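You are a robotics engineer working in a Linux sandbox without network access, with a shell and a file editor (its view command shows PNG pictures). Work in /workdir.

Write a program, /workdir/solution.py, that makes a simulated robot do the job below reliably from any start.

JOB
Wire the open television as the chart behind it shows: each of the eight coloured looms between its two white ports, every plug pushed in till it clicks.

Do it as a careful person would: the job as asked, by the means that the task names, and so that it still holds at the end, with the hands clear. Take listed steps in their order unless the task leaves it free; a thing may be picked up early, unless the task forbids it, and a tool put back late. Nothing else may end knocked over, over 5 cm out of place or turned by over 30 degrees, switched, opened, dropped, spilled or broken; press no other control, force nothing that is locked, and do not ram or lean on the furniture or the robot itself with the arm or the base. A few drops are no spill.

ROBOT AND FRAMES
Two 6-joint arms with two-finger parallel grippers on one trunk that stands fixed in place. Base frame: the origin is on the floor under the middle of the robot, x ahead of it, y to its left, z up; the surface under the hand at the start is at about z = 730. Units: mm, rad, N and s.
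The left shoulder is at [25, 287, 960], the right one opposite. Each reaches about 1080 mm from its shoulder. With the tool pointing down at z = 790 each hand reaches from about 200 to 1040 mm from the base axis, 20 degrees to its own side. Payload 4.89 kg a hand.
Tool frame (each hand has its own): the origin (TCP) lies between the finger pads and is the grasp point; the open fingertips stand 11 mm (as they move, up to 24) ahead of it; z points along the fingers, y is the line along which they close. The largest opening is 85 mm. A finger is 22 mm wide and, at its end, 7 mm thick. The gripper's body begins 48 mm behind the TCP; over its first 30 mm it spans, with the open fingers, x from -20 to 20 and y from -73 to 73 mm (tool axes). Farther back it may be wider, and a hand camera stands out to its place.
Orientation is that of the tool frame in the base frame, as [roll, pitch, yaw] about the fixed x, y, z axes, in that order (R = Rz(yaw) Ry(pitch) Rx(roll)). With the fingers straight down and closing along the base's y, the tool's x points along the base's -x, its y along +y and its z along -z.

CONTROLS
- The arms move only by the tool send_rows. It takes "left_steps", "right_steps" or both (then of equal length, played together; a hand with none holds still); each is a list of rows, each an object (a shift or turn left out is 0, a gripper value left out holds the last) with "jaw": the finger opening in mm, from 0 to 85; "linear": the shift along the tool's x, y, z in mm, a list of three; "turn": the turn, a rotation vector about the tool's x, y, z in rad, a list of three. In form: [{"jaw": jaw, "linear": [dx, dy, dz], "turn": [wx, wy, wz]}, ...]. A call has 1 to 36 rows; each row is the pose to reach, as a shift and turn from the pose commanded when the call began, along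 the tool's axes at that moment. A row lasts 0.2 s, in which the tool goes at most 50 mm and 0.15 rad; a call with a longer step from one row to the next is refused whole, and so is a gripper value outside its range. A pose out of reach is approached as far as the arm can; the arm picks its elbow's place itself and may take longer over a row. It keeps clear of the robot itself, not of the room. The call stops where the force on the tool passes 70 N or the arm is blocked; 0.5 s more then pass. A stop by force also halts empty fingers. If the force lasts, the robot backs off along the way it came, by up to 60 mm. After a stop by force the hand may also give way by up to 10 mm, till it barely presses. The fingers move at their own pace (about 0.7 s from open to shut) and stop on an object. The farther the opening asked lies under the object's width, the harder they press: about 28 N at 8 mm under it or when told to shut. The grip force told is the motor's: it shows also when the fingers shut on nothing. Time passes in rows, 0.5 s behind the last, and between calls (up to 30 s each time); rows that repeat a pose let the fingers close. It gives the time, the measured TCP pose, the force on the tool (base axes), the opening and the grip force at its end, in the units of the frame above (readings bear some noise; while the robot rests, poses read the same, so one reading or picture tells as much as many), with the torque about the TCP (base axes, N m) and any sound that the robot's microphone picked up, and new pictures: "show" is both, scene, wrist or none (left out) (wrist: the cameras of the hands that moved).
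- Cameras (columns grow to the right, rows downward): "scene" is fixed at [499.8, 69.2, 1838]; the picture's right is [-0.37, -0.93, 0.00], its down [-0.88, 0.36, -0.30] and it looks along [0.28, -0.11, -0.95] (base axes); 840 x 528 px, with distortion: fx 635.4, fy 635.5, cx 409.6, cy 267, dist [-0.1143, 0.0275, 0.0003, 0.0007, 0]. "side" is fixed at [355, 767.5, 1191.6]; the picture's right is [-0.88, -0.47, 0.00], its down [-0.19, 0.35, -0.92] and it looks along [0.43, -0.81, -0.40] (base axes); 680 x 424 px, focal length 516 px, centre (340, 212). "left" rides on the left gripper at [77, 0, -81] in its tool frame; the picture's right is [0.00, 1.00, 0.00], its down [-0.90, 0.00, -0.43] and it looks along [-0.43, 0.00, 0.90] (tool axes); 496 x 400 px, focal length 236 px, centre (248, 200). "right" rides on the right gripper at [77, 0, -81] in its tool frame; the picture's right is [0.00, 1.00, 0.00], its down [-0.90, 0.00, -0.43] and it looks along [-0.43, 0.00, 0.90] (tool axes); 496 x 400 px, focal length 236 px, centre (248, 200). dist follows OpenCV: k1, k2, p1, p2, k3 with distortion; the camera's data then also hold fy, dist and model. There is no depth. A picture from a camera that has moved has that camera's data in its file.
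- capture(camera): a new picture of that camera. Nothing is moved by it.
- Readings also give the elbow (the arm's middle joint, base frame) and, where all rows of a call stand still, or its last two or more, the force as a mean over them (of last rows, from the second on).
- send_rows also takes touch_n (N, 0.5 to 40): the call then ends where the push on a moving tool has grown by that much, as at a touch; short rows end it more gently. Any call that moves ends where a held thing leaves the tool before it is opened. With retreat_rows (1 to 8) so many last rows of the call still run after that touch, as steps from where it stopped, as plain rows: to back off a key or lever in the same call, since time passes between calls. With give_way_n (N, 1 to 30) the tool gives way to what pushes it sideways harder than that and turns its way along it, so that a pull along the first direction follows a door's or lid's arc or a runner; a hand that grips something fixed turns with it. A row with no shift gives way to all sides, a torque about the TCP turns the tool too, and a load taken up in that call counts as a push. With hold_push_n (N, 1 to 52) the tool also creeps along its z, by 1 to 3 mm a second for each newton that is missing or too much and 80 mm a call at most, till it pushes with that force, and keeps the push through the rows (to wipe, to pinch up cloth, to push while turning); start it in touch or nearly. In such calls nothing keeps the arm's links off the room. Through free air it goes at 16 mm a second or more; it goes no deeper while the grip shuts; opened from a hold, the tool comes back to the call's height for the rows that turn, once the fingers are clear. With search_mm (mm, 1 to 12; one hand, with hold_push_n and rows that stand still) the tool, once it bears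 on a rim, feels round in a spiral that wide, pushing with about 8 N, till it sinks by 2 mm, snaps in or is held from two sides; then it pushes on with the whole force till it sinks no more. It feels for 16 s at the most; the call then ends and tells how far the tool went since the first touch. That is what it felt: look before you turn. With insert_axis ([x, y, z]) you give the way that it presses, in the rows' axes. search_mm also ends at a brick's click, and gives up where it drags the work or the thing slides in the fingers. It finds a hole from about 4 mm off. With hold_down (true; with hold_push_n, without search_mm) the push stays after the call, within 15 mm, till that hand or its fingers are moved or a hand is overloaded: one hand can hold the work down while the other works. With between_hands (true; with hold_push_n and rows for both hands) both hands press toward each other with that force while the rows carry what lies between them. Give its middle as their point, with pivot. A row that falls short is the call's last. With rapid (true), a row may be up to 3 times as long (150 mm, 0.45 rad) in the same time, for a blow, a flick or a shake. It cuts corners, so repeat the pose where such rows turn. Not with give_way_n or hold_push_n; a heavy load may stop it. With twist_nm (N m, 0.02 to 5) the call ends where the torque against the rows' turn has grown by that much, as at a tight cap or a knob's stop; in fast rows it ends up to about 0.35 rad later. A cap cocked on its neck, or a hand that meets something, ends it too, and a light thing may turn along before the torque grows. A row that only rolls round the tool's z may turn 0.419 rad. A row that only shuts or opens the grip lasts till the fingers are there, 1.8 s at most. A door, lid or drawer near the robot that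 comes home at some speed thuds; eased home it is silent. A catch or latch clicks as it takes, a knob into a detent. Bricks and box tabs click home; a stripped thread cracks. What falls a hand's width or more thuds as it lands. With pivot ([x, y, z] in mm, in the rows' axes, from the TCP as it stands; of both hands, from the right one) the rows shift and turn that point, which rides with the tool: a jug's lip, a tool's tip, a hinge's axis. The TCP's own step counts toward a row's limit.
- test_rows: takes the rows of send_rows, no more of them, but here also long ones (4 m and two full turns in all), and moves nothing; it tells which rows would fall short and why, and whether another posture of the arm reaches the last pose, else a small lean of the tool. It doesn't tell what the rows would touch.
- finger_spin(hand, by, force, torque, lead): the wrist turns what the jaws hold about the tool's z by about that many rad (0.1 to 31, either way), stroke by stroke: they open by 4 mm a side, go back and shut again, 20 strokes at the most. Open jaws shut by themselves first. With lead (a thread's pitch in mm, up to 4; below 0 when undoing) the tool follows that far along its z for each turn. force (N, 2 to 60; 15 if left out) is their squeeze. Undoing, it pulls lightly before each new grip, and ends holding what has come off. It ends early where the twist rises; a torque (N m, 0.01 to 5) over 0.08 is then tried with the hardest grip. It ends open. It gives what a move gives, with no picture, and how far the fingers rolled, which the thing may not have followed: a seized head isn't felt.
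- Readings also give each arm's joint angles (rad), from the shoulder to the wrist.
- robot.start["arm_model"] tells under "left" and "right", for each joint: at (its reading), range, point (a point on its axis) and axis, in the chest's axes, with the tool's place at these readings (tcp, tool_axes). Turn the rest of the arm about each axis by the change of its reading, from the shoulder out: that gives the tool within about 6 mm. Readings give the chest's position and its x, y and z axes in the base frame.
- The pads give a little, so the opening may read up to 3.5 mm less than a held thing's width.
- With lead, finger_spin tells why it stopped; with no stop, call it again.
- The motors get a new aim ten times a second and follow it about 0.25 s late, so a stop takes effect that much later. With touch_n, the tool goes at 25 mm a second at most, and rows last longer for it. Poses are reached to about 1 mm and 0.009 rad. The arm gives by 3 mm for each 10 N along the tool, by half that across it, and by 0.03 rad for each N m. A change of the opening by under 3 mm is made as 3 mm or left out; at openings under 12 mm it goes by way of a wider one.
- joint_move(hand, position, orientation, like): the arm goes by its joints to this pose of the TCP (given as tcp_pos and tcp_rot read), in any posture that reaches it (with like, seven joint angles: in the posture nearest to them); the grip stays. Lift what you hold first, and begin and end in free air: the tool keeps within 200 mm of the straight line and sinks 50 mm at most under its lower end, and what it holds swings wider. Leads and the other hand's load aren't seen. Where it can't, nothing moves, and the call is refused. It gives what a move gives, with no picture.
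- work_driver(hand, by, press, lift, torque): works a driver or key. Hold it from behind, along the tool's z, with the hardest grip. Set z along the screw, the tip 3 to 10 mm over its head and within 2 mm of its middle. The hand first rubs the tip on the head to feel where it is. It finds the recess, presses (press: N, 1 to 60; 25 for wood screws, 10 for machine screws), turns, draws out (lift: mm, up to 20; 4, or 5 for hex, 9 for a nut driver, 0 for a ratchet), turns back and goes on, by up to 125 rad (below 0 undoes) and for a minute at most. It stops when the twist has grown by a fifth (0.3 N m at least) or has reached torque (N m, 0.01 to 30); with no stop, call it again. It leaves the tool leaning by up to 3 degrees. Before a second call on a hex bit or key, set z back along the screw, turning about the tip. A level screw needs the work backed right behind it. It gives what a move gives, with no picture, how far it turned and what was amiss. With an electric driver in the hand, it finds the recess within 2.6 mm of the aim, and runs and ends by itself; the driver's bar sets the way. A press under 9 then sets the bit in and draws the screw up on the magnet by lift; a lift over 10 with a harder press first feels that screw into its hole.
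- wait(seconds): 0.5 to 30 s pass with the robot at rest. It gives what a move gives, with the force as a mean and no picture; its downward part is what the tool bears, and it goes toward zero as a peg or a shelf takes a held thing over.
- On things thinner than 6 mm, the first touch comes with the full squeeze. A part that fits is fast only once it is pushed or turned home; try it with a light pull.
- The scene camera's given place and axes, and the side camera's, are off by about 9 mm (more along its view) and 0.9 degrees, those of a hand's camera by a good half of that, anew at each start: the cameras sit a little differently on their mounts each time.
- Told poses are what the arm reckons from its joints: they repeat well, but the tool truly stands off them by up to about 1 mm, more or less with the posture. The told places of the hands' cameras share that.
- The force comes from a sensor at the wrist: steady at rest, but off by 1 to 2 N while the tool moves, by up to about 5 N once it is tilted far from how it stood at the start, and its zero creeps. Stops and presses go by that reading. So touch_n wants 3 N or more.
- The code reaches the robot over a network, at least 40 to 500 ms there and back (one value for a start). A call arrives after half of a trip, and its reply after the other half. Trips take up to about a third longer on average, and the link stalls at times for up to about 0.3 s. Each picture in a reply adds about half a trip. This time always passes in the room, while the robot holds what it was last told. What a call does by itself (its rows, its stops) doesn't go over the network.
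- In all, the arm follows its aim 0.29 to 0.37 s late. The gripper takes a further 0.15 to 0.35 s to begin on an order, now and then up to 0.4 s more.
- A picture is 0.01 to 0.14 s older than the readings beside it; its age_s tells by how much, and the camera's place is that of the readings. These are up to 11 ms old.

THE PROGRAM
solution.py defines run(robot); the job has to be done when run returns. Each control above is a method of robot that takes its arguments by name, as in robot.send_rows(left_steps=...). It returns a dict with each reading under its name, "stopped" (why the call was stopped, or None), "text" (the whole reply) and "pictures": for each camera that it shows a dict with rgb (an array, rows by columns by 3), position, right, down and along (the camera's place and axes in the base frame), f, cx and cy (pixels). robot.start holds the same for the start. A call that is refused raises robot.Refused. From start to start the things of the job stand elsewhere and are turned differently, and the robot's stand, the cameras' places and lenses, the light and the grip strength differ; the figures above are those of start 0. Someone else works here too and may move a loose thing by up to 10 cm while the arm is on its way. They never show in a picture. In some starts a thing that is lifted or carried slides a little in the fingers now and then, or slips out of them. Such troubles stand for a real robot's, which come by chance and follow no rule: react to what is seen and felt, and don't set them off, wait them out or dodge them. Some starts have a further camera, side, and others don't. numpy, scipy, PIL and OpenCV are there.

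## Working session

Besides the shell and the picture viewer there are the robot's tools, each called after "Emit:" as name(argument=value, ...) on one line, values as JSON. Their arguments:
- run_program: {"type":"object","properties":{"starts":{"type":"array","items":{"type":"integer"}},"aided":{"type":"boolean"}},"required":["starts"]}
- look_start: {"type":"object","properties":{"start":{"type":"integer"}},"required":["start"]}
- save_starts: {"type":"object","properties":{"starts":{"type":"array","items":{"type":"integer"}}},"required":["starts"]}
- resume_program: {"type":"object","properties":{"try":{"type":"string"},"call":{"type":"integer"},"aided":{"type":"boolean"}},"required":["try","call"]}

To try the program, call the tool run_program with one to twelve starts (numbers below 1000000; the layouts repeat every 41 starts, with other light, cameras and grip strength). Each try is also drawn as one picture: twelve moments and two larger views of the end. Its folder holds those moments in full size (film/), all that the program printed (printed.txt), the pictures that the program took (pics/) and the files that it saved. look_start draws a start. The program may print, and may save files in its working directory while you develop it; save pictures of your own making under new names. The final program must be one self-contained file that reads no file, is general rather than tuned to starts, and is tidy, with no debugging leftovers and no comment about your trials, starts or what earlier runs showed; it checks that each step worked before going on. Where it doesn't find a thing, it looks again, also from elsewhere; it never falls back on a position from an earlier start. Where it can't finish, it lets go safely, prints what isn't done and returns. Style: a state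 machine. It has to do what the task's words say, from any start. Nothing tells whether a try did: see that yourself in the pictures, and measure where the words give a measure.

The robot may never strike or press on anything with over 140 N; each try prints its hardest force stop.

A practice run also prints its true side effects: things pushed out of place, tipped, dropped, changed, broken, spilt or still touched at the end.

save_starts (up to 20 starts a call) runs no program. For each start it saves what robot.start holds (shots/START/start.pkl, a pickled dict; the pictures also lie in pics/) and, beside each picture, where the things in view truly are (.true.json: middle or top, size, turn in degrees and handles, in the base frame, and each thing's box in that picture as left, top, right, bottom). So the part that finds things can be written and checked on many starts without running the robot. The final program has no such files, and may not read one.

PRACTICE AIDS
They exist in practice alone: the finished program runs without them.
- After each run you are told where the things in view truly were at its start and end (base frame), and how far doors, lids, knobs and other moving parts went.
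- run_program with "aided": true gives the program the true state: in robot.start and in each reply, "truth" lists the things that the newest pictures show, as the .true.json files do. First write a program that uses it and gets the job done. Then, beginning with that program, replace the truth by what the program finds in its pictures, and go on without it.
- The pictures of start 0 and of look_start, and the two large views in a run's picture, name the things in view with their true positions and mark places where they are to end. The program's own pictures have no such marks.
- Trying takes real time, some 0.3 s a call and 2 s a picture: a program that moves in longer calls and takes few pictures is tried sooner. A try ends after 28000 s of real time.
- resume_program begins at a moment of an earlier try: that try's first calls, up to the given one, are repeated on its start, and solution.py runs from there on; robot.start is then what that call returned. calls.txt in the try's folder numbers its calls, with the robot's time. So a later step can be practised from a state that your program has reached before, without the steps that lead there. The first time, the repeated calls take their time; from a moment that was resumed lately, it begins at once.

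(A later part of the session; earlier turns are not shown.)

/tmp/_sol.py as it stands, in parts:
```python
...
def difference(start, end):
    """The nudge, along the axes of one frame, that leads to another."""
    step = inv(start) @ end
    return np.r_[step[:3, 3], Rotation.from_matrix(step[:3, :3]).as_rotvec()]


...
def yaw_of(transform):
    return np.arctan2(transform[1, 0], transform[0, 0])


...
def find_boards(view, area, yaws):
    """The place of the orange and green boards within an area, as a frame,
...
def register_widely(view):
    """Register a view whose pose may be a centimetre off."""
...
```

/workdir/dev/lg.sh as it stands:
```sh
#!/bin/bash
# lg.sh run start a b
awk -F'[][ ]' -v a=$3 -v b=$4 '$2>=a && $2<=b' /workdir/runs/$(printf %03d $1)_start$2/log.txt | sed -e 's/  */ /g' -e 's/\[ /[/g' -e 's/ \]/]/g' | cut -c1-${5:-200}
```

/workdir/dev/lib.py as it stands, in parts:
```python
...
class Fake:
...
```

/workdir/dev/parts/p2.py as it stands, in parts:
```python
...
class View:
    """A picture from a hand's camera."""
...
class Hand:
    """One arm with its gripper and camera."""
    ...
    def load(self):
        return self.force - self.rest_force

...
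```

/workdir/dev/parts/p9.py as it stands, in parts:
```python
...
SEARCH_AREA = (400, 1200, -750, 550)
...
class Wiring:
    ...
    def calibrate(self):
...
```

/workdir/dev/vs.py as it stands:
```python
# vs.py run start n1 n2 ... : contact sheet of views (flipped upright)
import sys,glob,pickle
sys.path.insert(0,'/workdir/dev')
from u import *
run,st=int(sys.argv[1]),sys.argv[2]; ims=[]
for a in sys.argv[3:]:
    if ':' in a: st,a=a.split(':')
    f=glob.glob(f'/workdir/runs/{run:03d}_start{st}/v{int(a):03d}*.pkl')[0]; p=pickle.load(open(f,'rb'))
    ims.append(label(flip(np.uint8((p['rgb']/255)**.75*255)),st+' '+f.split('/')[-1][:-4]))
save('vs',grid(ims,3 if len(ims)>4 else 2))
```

Emit:
run_program(starts=[8,9,10,11,12,15,25,31,33,35,37,38], aided=true)

```text
start 8: the program ran to its end; ended at 1340 s after 479 calls; force stops 0; side effects: none; picture: runs/015_start8/film.png
truly, at the start (base frame, mm): red loom middle [889.0, 225.0, 732.0]; red plug middle [804.0, 184.0, 735.0], turned 115.0 degrees; red plug middle [974.0, 265.0, 735.0], turned -65.0 degrees; orange loom middle [804.0, -498.0, 732.0]; orange plug middle [721.0, -455.0, 735.0], turned 63.0 degrees; orange plug middle [888.0, -541.0, 735.0], turned -117.0 degrees; pink loom middle [760.0, 346.0, 732.0]; pink plug middle [681.0, 295.0, 735.0], turned 123.0 degrees; pink plug middle [839.0, 397.0, 735.0], turned -57.0 degrees; brown loom middle [703.0, 393.0, 732.0]; brown plug middle [636.0, 341.0, 735.0], turned 128.0 degrees; brown plug middle [770.0, 444.0, 735.0], turned -52.0 degrees; blue loom middle [747.0, -351.0, 732.0]; blue plug middle [661.0, -389.0, 735.0], turned 114.0 degrees; blue plug middle [833.0, -313.0, 735.0], turned -66.0 degrees; green loom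 middle [868.0, 288.0, 732.0]
truly, at the end (base frame, mm): red loom middle [906.0, -55.0, 767.0]; red plug middle [891.0, 14.0, 774.0], turned 0.0 degrees; red plug middle [891.0, -134.0, 774.0], turned 180.0 degrees; orange loom middle [863.0, -54.0, 766.0]; orange plug middle [853.0, -134.0, 774.0], turned 180.0 degrees; orange plug middle [849.0, 14.0, 773.0], turned -1.0 degrees; pink loom middle [775.0, -31.0, 767.0]; pink plug middle [809.0, 14.0, 773.0], turned 1.0 degrees; pink plug middle [693.0, -25.0, 773.0], turned 90.0 degrees; brown loom middle [747.0, 121.0, 767.0]; brown plug middle [787.0, 85.0, 773.0], turned -91.0 degrees; brown plug middle [693.0, 122.0, 774.0], turned 90.0 degrees; blue loom middle [767.0, -85.0, 767.0]; blue plug middle [815.0, -134.0, 773.0], turned 180.0 degrees; blue plug middle [693.0, -102.0, 773.0], turned 90.0 degrees; green loom middle [739.0, -69.0, 766.0]
seated 16 sim 1340s real 1671s cpu 98s 166:INSERT>ALIGN(brown) 172:INSERT>ALIGN(brown) 178:INSERT>PUT_DOWN(brown) 184:PLAN>SURVEY(brown) 204:shift(brown) 237:shift(yellow)

start 9: the program ran to its end; ended at 1275 s after 550 calls; force stops 0; side effects: none; picture: runs/015_start9/film.png
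truly, at the start (base frame, mm): red loom middle [839.0, 192.0, 733.0]; red plug middle [745.0, 182.0, 735.0], turned 94.0 degrees; red plug middle [932.0, 205.0, 735.0], turned -81.0 degrees; orange loom middle [869.0, -482.0, 732.0]; orange plug middle [775.0, -491.0, 735.0], turned 95.0 degrees; orange plug middle [962.0, -473.0, 735.0], turned -85.0 degrees; pink loom middle [904.0, 255.0, 732.0]; pink plug middle [812.0, 276.0, 735.0], turned 78.0 degrees; pink plug middle [995.0, 235.0, 735.0], turned -102.0 degrees; brown loom middle [842.0, 310.0, 732.0]; brown plug middle [757.0, 306.0, 735.0], turned 93.0 degrees; brown plug middle [926.0, 314.0, 735.0], turned -87.0 degrees; blue loom middle [765.0, -412.0, 732.0]; blue plug middle [672.0, -427.0, 735.0], turned 99.0 degrees; blue plug middle [858.0, -398.0, 735.0], turned -81.0 degrees; green loom middle [910.0, 184.0, 732.0]
truly, at the end (base frame, mm): red loom middle [960.0, -106.0, 767.0]; red plug middle [941.0, -184.0, 773.0], turned 179.0 degrees; red plug middle [941.0, -36.0, 774.0], turned 0.0 degrees; orange loom middle [914.0, -104.0, 767.0]; orange plug middle [899.0, -36.0, 774.0], turned 0.0 degrees; orange plug middle [903.0, -184.0, 774.0], turned 180.0 degrees; pink loom middle [825.0, -81.0, 768.0]; pink plug middle [743.0, -75.0, 773.0], turned 90.0 degrees; pink plug middle [859.0, -36.0, 774.0], turned 0.0 degrees; brown loom middle [795.0, 73.0, 766.0]; brown plug middle [743.0, 72.0, 773.0], turned 90.0 degrees; brown plug middle [837.0, 35.0, 774.0], turned -90.0 degrees; blue loom middle [817.0, -135.0, 767.0]; blue plug middle [865.0, -184.0, 774.0], turned 179.0 degrees; blue plug middle [743.0, -152.0, 774.0], turned 91.0 degrees; green loom middle [790.0, -118.0, 766.0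]
seated 16 sim 1275s real 1610s cpu 89s 58:INSERT>ALIGN(red) 81:shift(red) 98:shift(red) 114:shift(red) 128:shift(red) 148:INSERT>ALIGN(red) 154:INSERT>ALIGN(red) 160:INSERT>PUT_DOWN(red) 174:shift(red) 314:PLAN>SURVEY(brown) 354:shift(yellow)

start 10: the program ran to its end; ended at 1150 s after 455 calls; force stops 0; side effects: none; picture: runs/015_start10/film.png
truly, at the start (base frame, mm): red loom middle [864.0, 196.0, 732.0]; red plug middle [770.0, 192.0, 735.0], turned 92.0 degrees; red plug middle [958.0, 199.0, 735.0], turned -88.0 degrees; orange loom middle [777.0, -356.0, 741.0]; orange plug middle [683.0, -354.0, 735.0], turned 87.0 degrees; orange plug middle [871.0, -364.0, 735.0], turned -93.0 degrees; pink loom middle [763.0, 298.0, 734.0]; pink plug middle [669.0, 305.0, 735.0], turned 84.0 degrees; pink plug middle [857.0, 293.0, 738.0], turned -93.0 degrees; brown loom middle [830.0, 371.0, 732.0]; brown plug middle [749.0, 349.0, 735.0], turned 105.0 degrees; brown plug middle [912.0, 393.0, 735.0], turned -75.0 degrees; blue loom middle [828.0, -364.0, 739.0]; blue plug middle [735.0, -347.0, 735.0], turned 82.0 degrees; blue plug middle [921.0, -375.0, 735.0], turned -98.0 degrees; green loom middle [855.0, 295.0, 732.0]
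truly, at the end (base frame, mm): red loom middle [901.0, -55.0, 766.0]; red plug middle [891.0, -134.0, 773.0], turned 180.0 degrees; red plug middle [891.0, 14.0, 773.0], turned 0.0 degrees; orange loom middle [857.0, -56.0, 783.0]; orange plug middle [853.0, -134.0, 773.0], turned -180.0 degrees; orange plug middle [849.0, 14.0, 773.0], turned 0.0 degrees; pink loom middle [774.0, -33.0, 766.0]; pink plug middle [809.0, 14.0, 773.0], turned 0.0 degrees; pink plug middle [694.0, -25.0, 773.0], turned 88.0 degrees; brown loom middle [739.0, 105.0, 770.0]; brown plug middle [693.0, 122.0, 773.0], turned 90.0 degrees; brown plug middle [787.0, 85.0, 774.0], turned -90.0 degrees; blue loom middle [769.0, -118.0, 771.0]; blue plug middle [693.0, -102.0, 773.0], turned 90.0 degrees; blue plug middle [815.0, -134.0, 774.0], turned 179.0 degrees; green loom middle [740.0, -68.0, 767.0]
seated 16 sim 1150s real 1520s cpu 88s 286:shift(brown) 318:shift(yellow) 336:CARRY>PUT_DOWN(yellow) 410:INSERT>ALIGN(red)

start 11: the program ran to its end; ended at 1016 s after 424 calls; force stops 0; side effects: none; picture: runs/015_start11/film.png
truly, at the start (base frame, mm): red loom middle [958.0, 136.0, 732.0]; red plug middle [871.0, 98.0, 735.0], turned 113.0 degrees; red plug middle [1044.0, 172.0, 735.0], turned -67.0 degrees; orange loom middle [824.0, -549.0, 732.0]; orange plug middle [732.0, -528.0, 735.0], turned 77.0 degrees; orange plug middle [915.0, -570.0, 735.0], turned -103.0 degrees; pink loom middle [808.0, 225.0, 732.0]; pink plug middle [716.0, 205.0, 735.0], turned 102.0 degrees; pink plug middle [900.0, 245.0, 735.0], turned -78.0 degrees; brown loom middle [966.0, 301.0, 732.0]; brown plug middle [884.0, 323.0, 735.0], turned 75.0 degrees; brown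 plug middle [1047.0, 278.0, 735.0], turned -105.0 degrees; blue loom middle [907.0, -455.0, 732.0]; blue plug middle [813.0, -466.0, 735.0], turned 97.0 degrees; blue plug middle [1000.0, -444.0, 735.0], turned -83.0 degrees; green loom middle [824.0, 152.0, 732.0]
truly, at the end (base frame, mm): red loom middle [954.0, -155.0, 767.0]; red plug middle [941.0, -234.0, 774.0], turned -180.0 degrees; red plug middle [941.0, -86.0, 774.0], turned 0.0 degrees; orange loom middle [914.0, -154.0, 767.0]; orange plug middle [899.0, -86.0, 773.0], turned -1.0 degrees; orange plug middle [903.0, -234.0, 773.0], turned 180.0 degrees; pink loom middle [825.0, -131.0, 767.0]; pink plug middle [859.0, -86.0, 773.0], turned 1.0 degrees; pink plug middle [743.0, -125.0, 773.0], turned 89.0 degrees; brown loom middle [794.0, 23.0, 767.0]; brown plug middle [837.0, -15.0, 773.0], turned -90.0 degrees; brown plug middle [743.0, 22.0, 773.0], turned 90.0 degrees; blue loom middle [817.0, -185.0, 767.0]; blue plug middle [865.0, -234.0, 774.0], turned 179.0 degrees; blue plug middle [743.0, -202.0, 773.0], turned 90.0 degrees; green loom middle [789.0, -169.0, 766.0]
seated 16 sim 1016s real 1319s cpu 83s 185:shift(yellow)

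start 12: the program ran to its end; ended at 2069 s after 793 calls; force stops 4, the hardest at 99 N; side effects: none; picture: runs/015_start12/film.png
truly, at the start (base frame, mm): red loom middle [913.0, 119.0, 732.0]; red plug middle [825.0, 86.0, 735.0], turned 110.0 degrees; red plug middle [1001.0, 152.0, 735.0], turned -70.0 degrees; orange loom middle [835.0, -571.0, 732.0]; orange plug middle [742.0, -555.0, 735.0], turned 81.0 degrees; orange plug middle [928.0, -586.0, 735.0], turned -99.0 degrees; pink loom middle [800.0, 164.0, 733.0]; pink plug middle [709.0, 139.0, 735.0], turned 105.0 degrees; pink plug middle [891.0, 189.0, 735.0], turned -75.0 degrees; brown loom middle [911.0, 239.0, 733.0]; brown plug middle [839.0, 196.0, 738.0], turned 121.0 degrees; brown plug middle [982.0, 284.0, 735.0], turned -57.0 degrees; blue loom middle [887.0, -452.0, 732.0]; blue plug middle [796.0, -430.0, 735.0], turned 77.0 degrees; blue plug middle [979.0, -473.0, 735.0], turned -103.0 degrees; green loom middle [833.0, 200.0, 732.0]
truly, at the end (base frame, mm): red loom middle [952.0, -156.0, 766.0]; red plug middle [941.0, -234.0, 773.0], turned -180.0 degrees; red plug middle [941.0, -86.0, 773.0], turned 1.0 degrees; orange loom middle [914.0, -154.0, 767.0]; orange plug middle [903.0, -234.0, 773.0], turned 180.0 degrees; orange plug middle [899.0, -86.0, 774.0], turned -1.0 degrees; pink loom middle [823.0, -129.0, 771.0]; pink plug middle [743.0, -126.0, 774.0], turned 87.0 degrees; pink plug middle [860.0, -86.0, 774.0], turned 3.0 degrees; brown loom middle [800.0, 23.0, 769.0]; brown plug middle [837.0, -15.0, 773.0], turned -93.0 degrees; brown plug middle [743.0, 22.0, 774.0], turned 90.0 degrees; blue loom middle [817.0, -185.0, 767.0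]; blue plug middle [743.0, -202.0, 773.0], turned 90.0 degrees; blue plug middle [865.0, -234.0, 774.0], turned 180.0 degrees; green loom middle [793.0, -167.0, 766.0]
seated 16 sim 2069s real 2686s cpu 176s 26:CALIBRATE>CALIBRATE() 75:ALIGN>PUT_DOWN(brown) 105:INSERT>ALIGN(pink) 130:shift(pink) 173:INSERT>ALIGN(green) 175:ALIGN>PUT_DOWN(green) 212:INSPECT>SURVEY() 231:INSERT>ALIGN(green) 237:INSERT>ALIGN(green) 243:INSERT>PUT_DOWN(green) 262:ALIGN>PUT_DOWN(green) 278:shift(green) 288:INSPECT>SURVEY() 350:INSERT>ALIGN(purple) 378:INSERT>ALIGN(brown) 402:INSERT>ALIGN(brown) 408:INSERT>ALIGN(brown) 414:INSERT>PUT_DOWN(brown) 419:PLAN>SURVEY(brown) 444:INSERT>ALIGN(brown) 450:INSERT>ALIGN(brown) 456:INSERT>PUT_DOWN(brown) 480:INSERT>ALIGN(brown) 486:INSERT>ALIGN(brown) 492:INSERT>PUT_DOWN(brown) 499:PLAN>SURVEY(brown) 536:INSPECT>SURVEY() 549:shift(brown) 571:INSERT>ALIGN(brown) 633:shift(red) 669:PLAN>SURVEY(red)

start 15: the program ran to its end; ended at 1316 s after 539 calls; force stops 0; side effects: none; picture: runs/015_start15/film.png
truly, at the start (base frame, mm): red loom middle [952.0, 135.0, 732.0]; red plug middle [858.0, 125.0, 735.0], turned 96.0 degrees; red plug middle [1045.0, 145.0, 735.0], turned -84.0 degrees; orange loom middle [774.0, -532.0, 732.0]; orange plug middle [683.0, -555.0, 735.0], turned 105.0 degrees; orange plug middle [865.0, -507.0, 735.0], turned -75.0 degrees; pink loom middle [830.0, 215.0, 733.0]; pink plug middle [740.0, 190.0, 737.0], turned 105.0 degrees; pink plug middle [921.0, 242.0, 735.0], turned -74.0 degrees; brown loom middle [795.0, 366.0, 732.0]; brown plug middle [729.0, 314.0, 735.0], turned 128.0 degrees; brown plug middle [862.0, 417.0, 735.0], turned -52.0 degrees; blue loom middle [945.0, -378.0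, 732.0]; blue plug middle [852.0, -393.0, 735.0], turned 99.0 degrees; blue plug middle [1038.0, -363.0, 735.0], turned -81.0 degrees; green loom middle [806.0, 184.0, 732.0]
truly, at the end (base frame, mm): red loom middle [961.0, -107.0, 767.0]; red plug middle [941.0, -184.0, 774.0], turned 178.0 degrees; red plug middle [941.0, -36.0, 773.0], turned 1.0 degrees; orange loom middle [912.0, -105.0, 766.0]; orange plug middle [899.0, -36.0, 773.0], turned 0.0 degrees; orange plug middle [903.0, -184.0, 774.0], turned -180.0 degrees; pink loom middle [824.0, -83.0, 766.0]; pink plug middle [743.0, -75.0, 773.0], turned 89.0 degrees; pink plug middle [859.0, -36.0, 773.0], turned 0.0 degrees; brown loom middle [788.0, 54.0, 769.0]; brown plug middle [743.0, 72.0, 773.0], turned 90.0 degrees; brown plug middle [837.0, 35.0, 774.0], turned -90.0 degrees; blue loom middle [817.0, -135.0, 768.0]; blue plug middle [865.0, -184.0, 774.0], turned 180.0 degrees; blue plug middle [743.0, -152.0, 774.0], turned 90.0 degrees; green loom middle [791.0, -118.0, 767.0]
seated 16 sim 1316s real 1677s cpu 94s 128:INSERT>ALIGN(green) 216:shift(brown) 250:shift(yellow) 312:GRASP>SURVEY(red) 332:GRASP>SURVEY(red) 349:shift(red) 396:shift(red) 410:shift(red) 494:INSERT>ALIGN(blue)

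start 25: the program ran to its end; ended at 1302 s after 496 calls; force stops 0; side effects: none; picture: runs/015_start25/film.png
truly, at the start (base frame, mm): red loom middle [870.0, 205.0, 732.0]; red plug middle [776.0, 197.0, 735.0], turned 95.0 degrees; red plug middle [963.0, 213.0, 735.0], turned -85.0 degrees; orange loom middle [760.0, -466.0, 732.0]; orange plug middle [669.0, -445.0, 735.0], turned 77.0 degrees; orange plug middle [852.0, -486.0, 735.0], turned -103.0 degrees; pink loom middle [887.0, 292.0, 732.0]; pink plug middle [793.0, 292.0, 735.0], turned 90.0 degrees; pink plug middle [981.0, 291.0, 735.0], turned -90.0 degrees; brown loom middle [819.0, 398.0, 732.0]; brown plug middle [744.0, 437.0, 735.0], turned 63.0 degrees; brown plug middle [894.0, 359.0, 735.0], turned -117.0 degrees; blue loom middle [843.0, -354.0, 732.0]; blue plug middle [749.0, -363.0, 735.0], turned 93.0 degrees; blue plug middle [937.0, -342.0, 735.0], turned -83.0 degrees; green loom middle [792.0, 254.0, 732.0]
truly, at the end (base frame, mm): red loom middle [905.0, -54.0, 766.0]; red plug middle [891.0, 14.0, 773.0], turned 1.0 degrees; red plug middle [891.0, -134.0, 773.0], turned 180.0 degrees; orange loom middle [865.0, -54.0, 767.0]; orange plug middle [853.0, -134.0, 773.0], turned 180.0 degrees; orange plug middle [849.0, 14.0, 774.0], turned -1.0 degrees; pink loom middle [775.0, -31.0, 767.0]; pink plug middle [693.0, -25.0, 773.0], turned 90.0 degrees; pink plug middle [809.0, 14.0, 773.0], turned 0.0 degrees; brown loom middle [745.0, 123.0, 767.0]; brown plug middle [787.0, 85.0, 773.0], turned -91.0 degrees; brown plug middle [693.0, 122.0, 774.0], turned 89.0 degrees; blue loom middle [767.0, -85.0, 767.0]; blue plug middle [815.0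, -134.0, 773.0], turned 180.0 degrees; blue plug middle [693.0, -102.0, 773.0], turned 91.0 degrees; green loom middle [741.0, -68.0, 765.0]
Not done: the purple loom is not plugged into KEYS.
Not done: the purple loom is not plugged into MAIN.
seated 14 sim 1302s real 1549s cpu 84s 56:INSERT>ALIGN(green) 129:INSERT>ALIGN(brown) 138:PLAN>SURVEY(brown) 146:PLAN>SURVEY(brown) 286:INSERT>ALIGN(red) 358:INSERT>ALIGN(orange) 410:PLAN>SURVEY() 418:PLAN>SURVEY() 451:PLAN>SURVEY()

start 31: the program ran to its end; ended at 1167 s after 488 calls; force stops 0; side effects: none; picture: runs/015_start31/film.png
truly, at the start (base frame, mm): red loom middle [904.0, 300.0, 733.0]; red plug middle [866.0, 387.0, 735.0], turned 19.0 degrees; red plug middle [952.0, 219.0, 735.0], turned -147.0 degrees; orange loom middle [913.0, -422.0, 732.0]; orange plug middle [820.0, -414.0, 735.0], turned 85.0 degrees; orange plug middle [1007.0, -430.0, 735.0], turned -95.0 degrees; pink loom middle [810.0, 227.0, 734.0]; pink plug middle [733.0, 282.0, 735.0], turned 52.0 degrees; pink plug middle [889.0, 176.0, 735.0], turned -121.0 degrees; brown loom middle [840.0, 335.0, 732.0]; brown plug middle [765.0, 297.0, 735.0], turned 117.0 degrees; brown plug middle [916.0, 374.0, 735.0], turned -63.0 degrees; blue loom middle [949.0, -343.0, 732.0]; blue plug middle [862.0, -307.0, 735.0], turned 71.0 degrees; blue plug middle [1033.0, -385.0, 735.0], turned -120.0 degrees; green loom middle [794.0, 238.0, 732.0]
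truly, at the end (base frame, mm): red loom middle [955.0, -55.0, 766.0]; red plug middle [941.0, 14.0, 773.0], turned 1.0 degrees; red plug middle [941.0, -134.0, 774.0], turned 180.0 degrees; orange loom middle [914.0, -54.0, 767.0]; orange plug middle [903.0, -134.0, 773.0], turned 180.0 degrees; orange plug middle [899.0, 14.0, 774.0], turned 0.0 degrees; pink loom middle [823.0, -32.0, 766.0]; pink plug middle [859.0, 14.0, 773.0], turned 0.0 degrees; pink plug middle [743.0, -25.0, 773.0], turned 90.0 degrees; brown loom middle [791.0, 82.0, 773.0]; brown plug middle [837.0, 85.0, 774.0], turned -90.0 degrees; brown plug middle [743.0, 122.0, 773.0], turned 90.0 degrees; blue loom middle [818.0, -85.0, 767.0]; blue plug middle [743.0, -102.0, 773.0], turned 90.0 degrees; blue plug middle [865.0, -134.0, 774.0], turned 179.0 degrees; green loom middle [788.0, -71.0, 767.0]
Not done: the yellow loom is not plugged into SPK R.
Not done: the yellow loom is not plugged into MAIN.
seated 14 sim 1167s real 1541s cpu 102s 56:INSERT>ALIGN(pink) 191:shift(red) 266:INSERT>ALIGN(red) 290:INSERT>ALIGN(red) 333:CARRY>PUT_DOWN(orange) 403:PLAN>SURVEY() 410:PLAN>SURVEY() 443:PLAN>SURVEY()

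start 33: the program ran to its end; ended at 1225 s after 455 calls; force stops 0; side effects: none; picture: runs/015_start33/film.png
truly, at the start (base frame, mm): red loom middle [855.0, 224.0, 734.0]; red plug middle [762.0, 207.0, 735.0], turned 99.0 degrees; red plug middle [947.0, 240.0, 735.0], turned -81.0 degrees; orange loom middle [913.0, -476.0, 732.0]; orange plug middle [826.0, -440.0, 735.0], turned 68.0 degrees; orange plug middle [1000.0, -511.0, 735.0], turned -112.0 degrees; pink loom middle [721.0, 258.0, 737.0]; pink plug middle [635.0, 222.0, 735.0], turned 112.0 degrees; pink plug middle [808.0, 294.0, 735.0], turned -67.0 degrees; brown loom middle [797.0, 410.0, 732.0]; brown plug middle [723.0, 451.0, 735.0], turned 61.0 degrees; brown plug middle [871.0, 369.0, 735.0], turned -119.0 degrees; blue loom middle [851.0, -363.0, 732.0]; blue plug middle [769.0, -317.0, 735.0], turned 61.0 degrees; blue plug middle [933.0, -409.0, 735.0], turned -119.0 degrees; green loom middle [868.0, 229.0, 732.0]
truly, at the end (base frame, mm): red loom middle [905.0, -54.0, 766.0]; red plug middle [891.0, 14.0, 773.0], turned 0.0 degrees; red plug middle [891.0, -134.0, 773.0], turned 180.0 degrees; orange loom middle [861.0, -56.0, 767.0]; orange plug middle [853.0, -134.0, 774.0], turned 180.0 degrees; orange plug middle [849.0, 14.0, 773.0], turned 0.0 degrees; pink loom middle [774.0, -34.0, 767.0]; pink plug middle [693.0, -25.0, 773.0], turned 89.0 degrees; pink plug middle [809.0, 14.0, 773.0], turned 1.0 degrees; brown loom middle [738.0, 103.0, 769.0]; brown plug middle [693.0, 122.0, 773.0], turned 91.0 degrees; brown plug middle [787.0, 85.0, 773.0], turned -90.0 degrees; blue loom middle [767.0, -85.0, 768.0]; blue plug middle [693.0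, -102.0, 773.0], turned 90.0 degrees; blue plug middle [815.0, -134.0, 774.0], turned 180.0 degrees; green loom middle [740.0, -68.0, 768.0]
seated 16 sim 1225s real 1547s cpu 93s 123:INSERT>ALIGN(red) 129:INSERT>ALIGN(red) 250:PLAN>SURVEY(brown) 269:shift(brown) 301:shift(yellow)

start 35: the program ran to its end; ended at 1116 s after 471 calls; force stops 0; side effects: none; picture: runs/015_start35/film.png
truly, at the start (base frame, mm): red loom middle [851.0, 209.0, 733.0]; red plug middle [761.0, 181.0, 738.0], turned 107.0 degrees; red plug middle [941.0, 237.0, 735.0], turned -72.0 degrees; orange loom middle [898.0, -448.0, 732.0]; orange plug middle [804.0, -452.0, 735.0], turned 92.0 degrees; orange plug middle [992.0, -444.0, 735.0], turned -88.0 degrees; pink loom middle [891.0, 311.0, 732.0]; pink plug middle [797.0, 319.0, 735.0], turned 85.0 degrees; pink plug middle [985.0, 304.0, 735.0], turned -95.0 degrees; brown loom middle [744.0, 371.0, 732.0]; brown plug middle [666.0, 338.0, 735.0], turned 113.0 degrees; brown plug middle [822.0, 404.0, 735.0], turned -67.0 degrees; blue loom middle [803.0, -360.0, 732.0]; blue plug middle [709.0, -363.0, 735.0], turned 87.0 degrees; blue plug middle [897.0, -373.0, 735.0], turned -93.0 degrees; green loom middle [811.0, 172.0, 732.0]
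truly, at the end (base frame, mm): red loom middle [905.0, -54.0, 767.0]; red plug middle [891.0, -134.0, 774.0], turned 180.0 degrees; red plug middle [891.0, 14.0, 774.0], turned 3.0 degrees; orange loom middle [865.0, -54.0, 767.0]; orange plug middle [853.0, -134.0, 773.0], turned 180.0 degrees; orange plug middle [849.0, 14.0, 773.0], turned 0.0 degrees; pink loom middle [773.0, -30.0, 766.0]; pink plug middle [693.0, -25.0, 773.0], turned 89.0 degrees; pink plug middle [809.0, 14.0, 773.0], turned 0.0 degrees; brown loom middle [741.0, 109.0, 768.0]; brown plug middle [693.0, 122.0, 773.0], turned 90.0 degrees; brown plug middle [787.0, 85.0, 774.0], turned -91.0 degrees; blue loom middle [774.0, -89.0, 767.0]; blue plug middle [693.0, -102.0, 773.0], turned 91.0 degrees; blue plug middle [815.0, -134.0, 774.0], turned 180.0 degrees; green loom middle [811.0, 172.0, 732.0]
Not done: the green loom is not plugged into SPK L.
Not done: the green loom is not plugged into MAIN.
seated 14 sim 1116s real 1381s cpu 82s 99:INSERT>ALIGN(purple) 235:INSERT>ALIGN(pink) 241:INSERT>ALIGN(pink) 247:INSERT>PUT_DOWN(pink) 385:PLAN>SURVEY() 393:PLAN>SURVEY() 426:PLAN>SURVEY()

start 37: the program ran to its end; ended at 1360 s after 505 calls; force stops 0; side effects: none; picture: runs/015_start37/film.png
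truly, at the start (base frame, mm): red loom middle [721.0, 186.0, 732.0]; red plug middle [628.0, 171.0, 735.0], turned 99.0 degrees; red plug middle [814.0, 200.0, 735.0], turned -81.0 degrees; orange loom middle [821.0, -490.0, 732.0]; orange plug middle [743.0, -437.0, 735.0], turned 56.0 degrees; orange plug middle [900.0, -542.0, 735.0], turned -124.0 degrees; pink loom middle [917.0, 345.0, 732.0]; pink plug middle [823.0, 346.0, 735.0], turned 89.0 degrees; pink plug middle [1011.0, 344.0, 735.0], turned -91.0 degrees; brown loom middle [786.0, 390.0, 732.0]; brown plug middle [713.0, 348.0, 735.0], turned 120.0 degrees; brown plug middle [859.0, 433.0, 735.0], turned -60.0 degrees; blue loom middle [763.0, -322.0, 732.0]; blue plug middle [669.0, -320.0, 735.0], turned 88.0 degrees; blue plug middle [857.0, -325.0, 735.0], turned -92.0 degrees; green loom middle [829.0, 256.0, 732.0]
truly, at the end (base frame, mm): red loom middle [905.0, -54.0, 767.0]; red plug middle [891.0, -134.0, 773.0], turned 180.0 degrees; red plug middle [891.0, 14.0, 774.0], turned 1.0 degrees; orange loom middle [864.0, -54.0, 767.0]; orange plug middle [853.0, -134.0, 774.0], turned -180.0 degrees; orange plug middle [849.0, 14.0, 774.0], turned 0.0 degrees; pink loom middle [775.0, -32.0, 767.0]; pink plug middle [693.0, -25.0, 773.0], turned 89.0 degrees; pink plug middle [809.0, 14.0, 773.0], turned 1.0 degrees; brown loom middle [744.0, 121.0, 767.0]; brown plug middle [693.0, 122.0, 774.0], turned 90.0 degrees; brown plug middle [787.0, 85.0, 773.0], turned -90.0 degrees; blue loom middle [767.0, -85.0, 767.0]; blue plug middle [693.0, -102.0, 773.0], turned 90.0 degrees; blue plug middle [815.0, -134.0, 773.0], turned 179.0 degrees; green loom middle [742.0, -68.0, 766.0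]
seated 16 sim 1360s real 1713s cpu 96s 115:shift(purple) 136:INSERT>ALIGN(purple) 142:INSERT>ALIGN(purple) 148:INSERT>PUT_DOWN(purple) 165:shift(purple) 169:PLAN>SURVEY(purple) 189:shift(purple) 204:shift(purple)

start 38: the program ran to its end; ended at 1755 s after 725 calls; force stops 0; side effects: none; picture: runs/015_start38/film.png
truly, at the start (base frame, mm): red loom middle [780.0, 184.0, 732.0]; red plug middle [686.0, 181.0, 735.0], turned 91.0 degrees; red plug middle [874.0, 186.0, 735.0], turned -89.0 degrees; orange loom middle [877.0, -493.0, 732.0]; orange plug middle [792.0, -451.0, 735.0], turned 64.0 degrees; orange plug middle [962.0, -533.0, 735.0], turned -116.0 degrees; pink loom middle [791.0, 354.0, 732.0]; pink plug middle [710.0, 305.0, 735.0], turned 121.0 degrees; pink plug middle [872.0, 402.0, 735.0], turned -59.0 degrees; brown loom middle [904.0, 402.0, 734.0]; brown plug middle [821.0, 381.0, 735.0], turned 109.0 degrees; brown plug middle [981.0, 436.0, 735.0], turned -71.0 degrees; blue loom middle [857.0, -341.0, 732.0]; blue plug middle [763.0, -330.0, 735.0], turned 83.0 degrees; blue plug middle [950.0, -352.0, 735.0], turned -97.0 degrees; green loom middle [906.0, 241.0, 732.0]
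truly, at the end (base frame, mm): red loom middle [899.0, -71.0, 764.0]; red plug middle [941.0, -134.0, 773.0], turned -180.0 degrees; red plug middle [822.0, -79.0, 765.0], turned 108.0 degrees; orange loom middle [913.0, -54.0, 767.0]; orange plug middle [903.0, -134.0, 773.0], turned -180.0 degrees; orange plug middle [899.0, 14.0, 773.0], turned 0.0 degrees; pink loom middle [825.0, -31.0, 767.0]; pink plug middle [859.0, 14.0, 773.0], turned 0.0 degrees; pink plug middle [743.0, -25.0, 773.0], turned 90.0 degrees; brown loom middle [779.0, 106.0, 769.0]; brown plug middle [743.0, 122.0, 774.0], turned 90.0 degrees; brown plug middle [837.0, 85.0, 774.0], turned -91.0 degrees; blue loom middle [818.0, -84.0, 769.0]; blue plug middle [743.0, -102.0, 773.0], turned 90.0 degrees; blue plug middle [865.0, -134.0, 774.0], turned 180.0 degrees; green loom middle [789.0, -68.0, 766.0]
Not done: the red loom is not plugged into POWER.
seated 15 sim 1755s real 2035s cpu 128s 92:shift(purple) 134:shift(purple) 200:INSERT>ALIGN(brown) 309:shift(red) 358:shift(red) 375:shift(red) 392:shift(red) 407:shift(red) 422:shift(red) 437:shift(red) 452:shift(red) 468:shift(red) 484:shift(red) 500:shift(red) 515:shift(red) 530:shift(red) 545:shift(red) 560:shift(red) 575:shift(red) 590:shift(red) 605:shift(red) 619:shift(red)
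```

```bash
cd /workdir/dev; ./lg.sh 15 12 0 62 190 | grep -v '] view' | head -70; grep -n 'force\|blocked' ../runs/015_*/log.txt | grep -v 'changed by' | cut -c1-220
```

```text
[0 0s] FIND_SET 0 
[3 4s] CALIBRATE 0 
[5 6s] miss 0.23
[7 9s] miss 0.3
[9 12s] miss 0.66
[12 20s] miss 0.66
[14 23s] miss 0.79
[17 30s] miss 0.69
[19 34s] miss 0.68
[21 37s] miss 0.77
[24 44s] miss 0.78
[26 48s] miss 0.81
[26 48s] miss 0.63
[26 48s] miss 0.65
[26 48s] !! 26:CALIBRATE>CALIBRATE()
[26 48s] CALIBRATE 0 
[29 56s] miss 0.24
[31 60s] miss 0.43
[33 63s] miss 0.45
[36 70s] miss 0.64
[38 74s] miss 0.86
[41 81s] miss 0.58
[43 84s] miss 0.76
[45 87s] miss 0.56
[48 95s] miss 0.53
[50 98s] miss 0.47
[50 98s] miss 0.39
[50 98s] miss 0.4
[50 98s] SURVEY 0 ['right', 'pan', 'left']
[61 121s] plugs purple[5. -306.]1.5 purple[-163. -324.]1.5 blue[144. -309.]1.8 blue[-40. -266.]1.3 yellow[-91. -429.]1.8 orange[-94. -391.]1.8 orange[91. -422.]1.7 brown[5. 361.]1.8 brown[14
[61 121s] PLAN 0 
[61 121s] plan brown l plug [145.1 451.8 735.][31.6 0. 0.] tool[-148. 0. 0.] jaw30 b0.70 gc0.0 -> SWITCH lay96 c0.4
[61 121s] INSPECT 0 
../runs/015_start10/log.txt:490:[336 846s]     r 22  [ 112.2 -388.9  766.9] [141.6  12.7  -0.9] F [-0.5 -0.1 -1.3] jaw 12.8  the arm was blocked (forearm on something outside)
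../runs/015_start12/log.txt:208:[172 441s]     l 15  [-115.3   91.9  803.1] [-0.3 -3.1 -1.2] F [-5.9  1.   2.6] jaw 12.8  the force on the tool passed its limit at 81 N (th
../runs/015_start12/log.txt:209:[173 443s]     l 5  [-113.6   91.7  803.3] [-0.4 -6.6 -0.6] F [-7.7  0.2  2.1] jaw 12.8  the force on the tool passed its limit at 99 N (th
../runs/015_start12/log.txt:673:[455 1212s]     l 15  [-113.2  187.9  801. ] [-180.5    6.9   -0.2] F [-6.6  1.9  2.8] jaw 16.6  the force on the tool passed its limit at 84 N (th
../runs/015_start12/log.txt:674:[456 1214s]     l 5  [-112.2  187.8  801.1] [-180.5    9.7   -0.4] F [-7.3  2.   4.5] jaw 16.6  the force on the tool passed its limit at 98 N (th
```

```bash
cd /workdir/dev; python vs.py 15 12 1 2 3 4 5 6 7 8 9 10 11 12
```

```text
(no output)
```

View /workdir/v/vs.png

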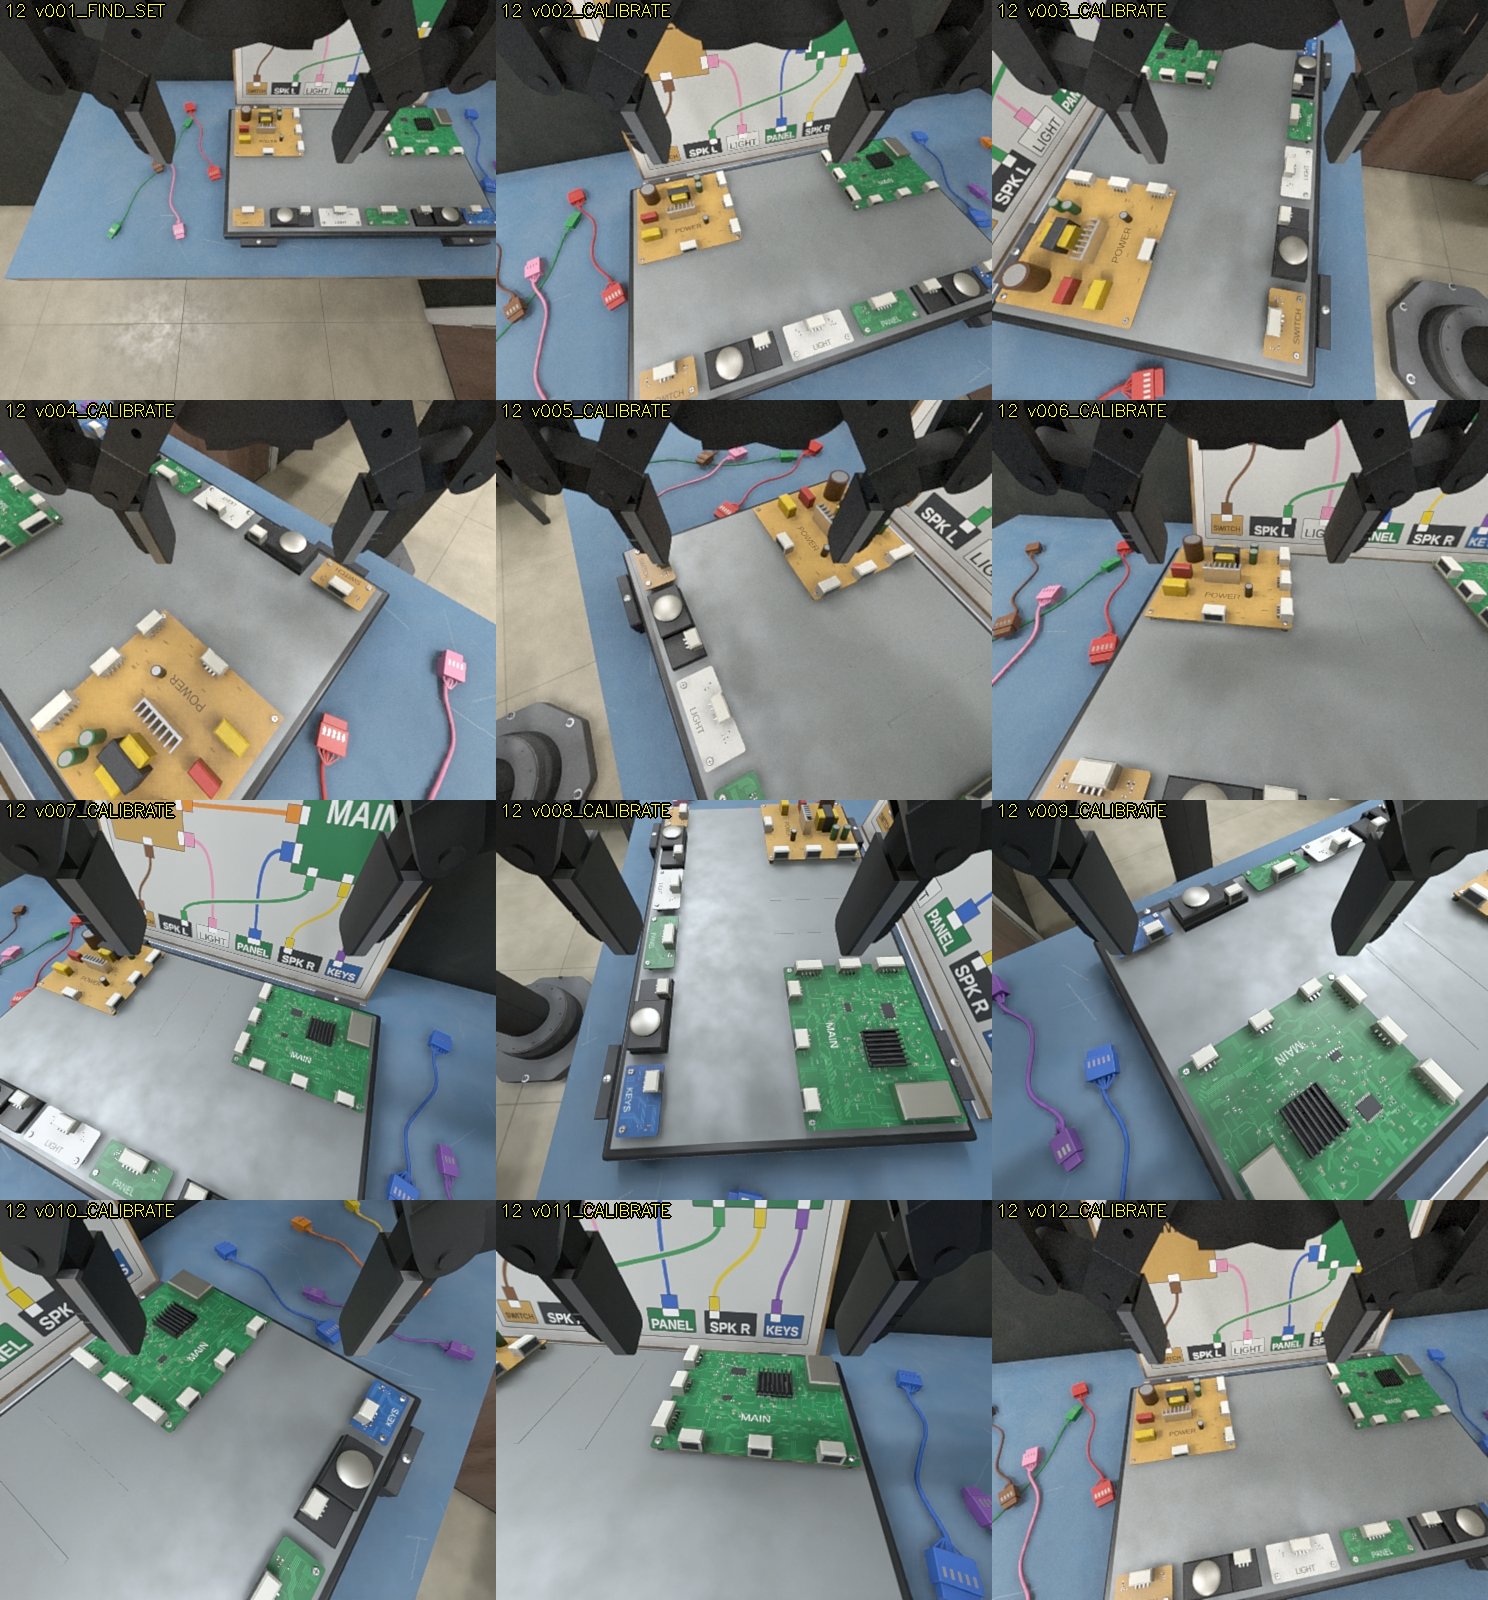

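```bash
cd /workdir/dev; cat > calrep.py <<'EOF'
from lib import *
def fresh(run,st):
    d=f'/workdir/runs/{run:03d}_start{st}'
    rb=Fake(st%41); H={s:Hand(rb,s) for s in ('left','right')}
    import json
    for s,h in H.items():
        j=json.load(open(d+f'/pics/000_{s}.json'))
    def view(n):
        p=pickle.load(open(glob.glob(d+'/v%03d*.pkl'%n)[0],'rb'))
        return View(H[p['side']],np.float32(p['rgb']),p['lens'],p['tool'],p['jaw'])
    return H,view
if __name__=='__main__':
    run,st=int(sys.argv[1]),int(sys.argv[2]); H,view=fresh(run,st); hands=list(H.values())
    place,share=find_boards(view(1),SEARCH_AREA,np.radians(np.arange(-20,21,2))); print(place[:2,3],np.degrees(yaw_of(place)),share)
    for h in hands: h.base_to_tv=inv(place)
    S=[]
    for n in range(2,12):
        v=view(n); m,sh=register_widely(v); c=difference(np.eye(4),v.correction)*(1,1,1,57,57,57); S.append(m); miss=calibrate(hands,S); P=inv(hands[0].base_to_tv)
        print(n,m.sought,round(sh,2),c.round(1),'miss',round(miss,2),P[:2,3].round(1),round(np.degrees(yaw_of(P)),2),(difference(v.hand.told_mount,v.hand.mount)*(1,1,1,57,57,57)).round(1))
EOF
python calrep.py 15 12; grep -h 'miss' ../runs/01[135]_*/log.txt | awk '{print $NF}' | tr '\n' ' ' | fold -w 200 | head -12; for d in ../runs/015_*; do echo -n "$(grep miss $d/log.txt | tail -1 | awk '{print $NF}') "; done; ./lg.sh 15 12 160 176 200
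```

```text
[ 822.5 -165. ] 0.0 0.6220588235294118
2 225 0.56 [ 9.5  6.7 -4.5  1.7 -0.8 -0.2] miss 0.23 [ 828.6 -175.6] 0.11 [ 3.1 -2.  -2.6 -0.8 -1.8 -1.4]
3 209 0.38 [ 0.1  5.   1.   0.3 -0.3  0.2] miss 0.3 [ 828.  -172.5] 0.61 [ 6.7 -4.9 -3.4 -1.  -1.9 -1.8]
4 257 0.23 [-8.8 -0.7 -3.1  0.5  1.4  0.3] miss 0.66 [ 841.2 -172.4] 4.67 [ 2.1  2.1  0.1 -0.8  0.2 -5.4]
5 89 0.61 [ 4.3 -4.5  1.3 -0.1  1.  -0.5] miss 0.66 [ 845.9 -171.7] 6.79 [-1.2  2.2  1.4 -1.   1.3 -7.1]
6 168 0.52 [ 4.8 -4.3 -4.  -0.8  1.3 -0.8] miss 0.79 [ 845.7 -170.8] 6.82 [-3.5  1.9  1.4 -0.9  1.8 -7.1]
7 234 0.24 [ 1.   2.1  2.8  1.5 -1.  -0.5] miss 0.69 [ 845.8 -170.8] 6.85 [ 3.  -5.1  3.9 -1.2 -1.2 -1.2]
8 239 0.29 [ 1.3 -1.7 -0.3  0.8  0.2 -0.3] miss 0.68 [ 844.2 -171.2] 6.14 [ 2.7 -5.2  2.2 -1.  -1.3 -0.8]
9 280 0.24 [ 4.7 -3.9 -3.5 -0.9  0.2 -0.6] miss 0.77 [ 844.  -171.4] 6.01 [ 2.1 -4.4  2.2 -0.7 -1.2 -0.7]
10 116 0.28 [-5.1  3.9 -1.9  0.7  2.5  0.2] miss 0.78 [ 843.6 -171.5] 5.84 [ 4.  -4.1  1.9 -0.6 -1.5 -0.6]
11 202 0.41 [-0.8  1.9  6.2  0.1 -2.7 -0.4] miss 0.81 [ 843.4 -171.5] 5.72 [ 4.7 -2.   1.6 -0.2 -1.6 -0.5]
0.17 0.18 0.17 0.18 0.2 0.2 0.2 0.28 0.27 0.26 0.25 0.25 0.2 0.2 0.19 0.21 0.23 0.24 0.25 0.26 0.26 0.28 0.29 0.29 0.14 0.14 0.13 0.13 0.15 0.14 0.16 0.19 0.19 0.21 0.22 0.22 0.17 0.17 0.16 0.18 0.18 
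0.18 0.2 0.26 0.29 0.3 0.3 0.3 0.17 0.16 0.19 0.22 0.25 0.26 0.24 0.26 0.27 0.27 0.28 0.27 0.25 0.22 0.21 0.21 0.22 0.22 0.24 0.23 0.24 0.23 0.22 0.22 0.14 0.15 0.16 0.2 0.18 0.19 0.23 0.28 0.29 0.3 0
.29 0.29 0.2 0.19 0.19 0.21 0.22 0.21 0.23 0.24 0.25 0.27 0.27 0.27 0.24 0.23 0.23 0.26 0.27 0.27 0.27 0.3 0.31 0.32 0.31 0.32 0.29 0.24 0.24 0.23 0.24 0.25 0.39 0.28 0.28 0.28 0.25 0.25 0.17 0.18 0.1
9 0.21 0.22 0.23 0.24 0.27 0.29 0.33 0.33 0.33 0.22 0.21 0.2 0.23 0.24 0.25 0.28 0.32 0.35 0.4 0.36 0.35 0.23 0.21 0.21 0.26 0.27 0.26 0.24 0.24 0.25 0.24 0.24 0.25 0.26 0.24 0.25 0.24 0.24 0.25 0.26 
0.27 0.27 0.27 0.27 0.27 0.23 0.3 0.66 0.66 0.79 0.69 0.68 0.77 0.78 0.81 0.63 0.65 0.24 0.43 0.45 0.64 0.86 0.58 0.76 0.56 0.53 0.47 0.39 0.4 0.18 0.19 0.18 0.19 0.19 0.19 0.2 0.21 0.22 0.23 0.23 0.2
3 0.13 0.15 0.15 0.19 0.19 0.2 0.21 0.24 0.24 0.24 0.24 0.24 0.27 0.42 0.28 0.26 0.25 0.25 0.24 0.29 0.29 0.3 0.28 0.28 0.12 0.13 0.14 0.2 0.19 0.21 0.22 0.24 0.24 0.25 0.24 0.24 0.25 0.22 0.21 0.25 0
.27 0.28 0.28 0.3 0.3 0.3 0.28 0.28 0.16 0.14 0.13 0.15 0.15 0.15 0.19 0.24 0.25 0.26 0.26 0.27 0.12 0.13 0.14 0.17 0.17 0.18 0.18 0.2 0.2 0.2 0.21 0.21 0.26 0.23 0.19 0.19 0.24 0.25 0.25 0.25 0.29 0.
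3 0.31 0.31 0.26 0.31 0.22 0.2 0.24 0.22 0.22 0.21 0.23 0.24 0.23 0.23 0.25 0.27 0.4 0.23 0.24 0.28 0.24 0.28 0.27 0.21 0.31 0.23 [160 383s] l 2 touch6 [-107. 414.1 765.8] [-20.4 0.6 -0.2] F [0.2 -0.5 -0.2] jaw 25.6 
[161 384s] l 2 touch4 [-108.2 413. 755.] [-19.9 0.5 0.3] F [-0.3 -0.4 0.] jaw 25.6 
[162 386s] l 4 [-108.1 413. 755.1] [-19.9 0.5 0.3] F [-0.1 -0.8 0.] jaw 13.1 
[163 386s] view 53 l [-108. 413. 755.]
[163 386s] held 0.5 [-0.26 -0.86 0.22 -0.3 0.12 0.88] 0.59 
[163 386s] held 3 [0.04 -0.95 0.77 -1.63 0.15 0.96] 0.66 
[163 386s] CARRY 2 
[164 391s] l 15 [65.9 349.2 994.] [-21.2 5.5 0.9] F [-0.1 -0.2 -0.1] jaw 13.1 
[165 396s] l 23 [-80.7 -132.9 1078.2] [-97.9 19. 28.8] F [-0.3 -1.1 0.4] jaw 13.1 
[166 416s] l 36 touch9 [-70.9 96.3 823.5] [-5.2 -0.2 -0.2] F [-0.2 0.6 -0.8] jaw 12.8 
[167 418s] l 4 touch9 [-71.2 95.3 814.8] [-0.6 -0.2 -0.2] F [-0.6 -0.4 0.5] jaw 12.8 
[167 418s] ALIGN 2 
[168 418s] view 54 l [-71. 95. 815.]
[168 418s] held 0.5 [0.19 -0.34 0.19 -0.53 0. 0.76] 0.88 
[168 418s] held 3 [0.75 -0.43 1.07 -1.57 -0.88 0.73] 0.91 
[168 418s] register [0.56 0.58 -0.45 -0.04 -0. -0.18] 57 0.33
[169 420s] l 2 touch6 [-71.4 94.5 802.3] [-1.8 0.1 -0.9] F [-1.6 0.5 2.9] jaw 12.8 
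[170 421s] l 2 [-72.7 94.3 801.8] [-1.8 -0.2 -0.8] F [3.2 -0. 7.] jaw 12.8 
[170 421s] INSERT 2 
[171 438s] l 3 hold_20 searc4 [-155.1 91.2 803.1] [0. 5.4 -4.9] F [-0. -0.5 0.3] jaw 12.8 ch: [-77.4, -3.4, 1.1]
[172 441s] l 15 [-115.3 91.9 803.1] [-0.3 -3.1 -1.2] F [-5.9 1. 2.6] jaw 12.8 the force on the tool passed its limit at 81 N (th
[173 443s] l 5 [-113.6 91.7 803.3] [-0.4 -6.6 -0.6] F [-7.7 0.2 2.1] jaw 12.8 the force on the tool passed its limit at 99 N (th
[173 443s] !! 173:INSERT>ALIGN(green)
[173 443s] ALIGN 2 
[174 443s] view 55 l [-114. 92. 803.]
[174 443s] held 0.5 [-0.21 0.45 0.41 -0.59 0.8 0.05] 0.62 
[174 443s] held 3 [0.15 0.31 2.18 -1.7 -6.23 -0.11] 0.88 
[174 443s] register [-0.54 0.21 -0.27 0.08 -0.02 -0.13] 59 0.15
[175 444s] l 7 touch6 [-113.8 91.8 803.2] [-0.4 -6.3 -0.7] F [-3.1 -0.8 0.6] jaw 12.8 the force on the tool changed by as much as was as
[175 444s] !! 175:ALIGN>PUT_DOWN(green)
[175 444s] PUT_DOWN 2 
[176 448s] l 6 touch8 [-69.4 92.6 793.1] [-0.5 6.1 -2.1] F [-0.1 -0.5 0.5] jaw 12.8 
[176 448s] RELEASE 2 
```

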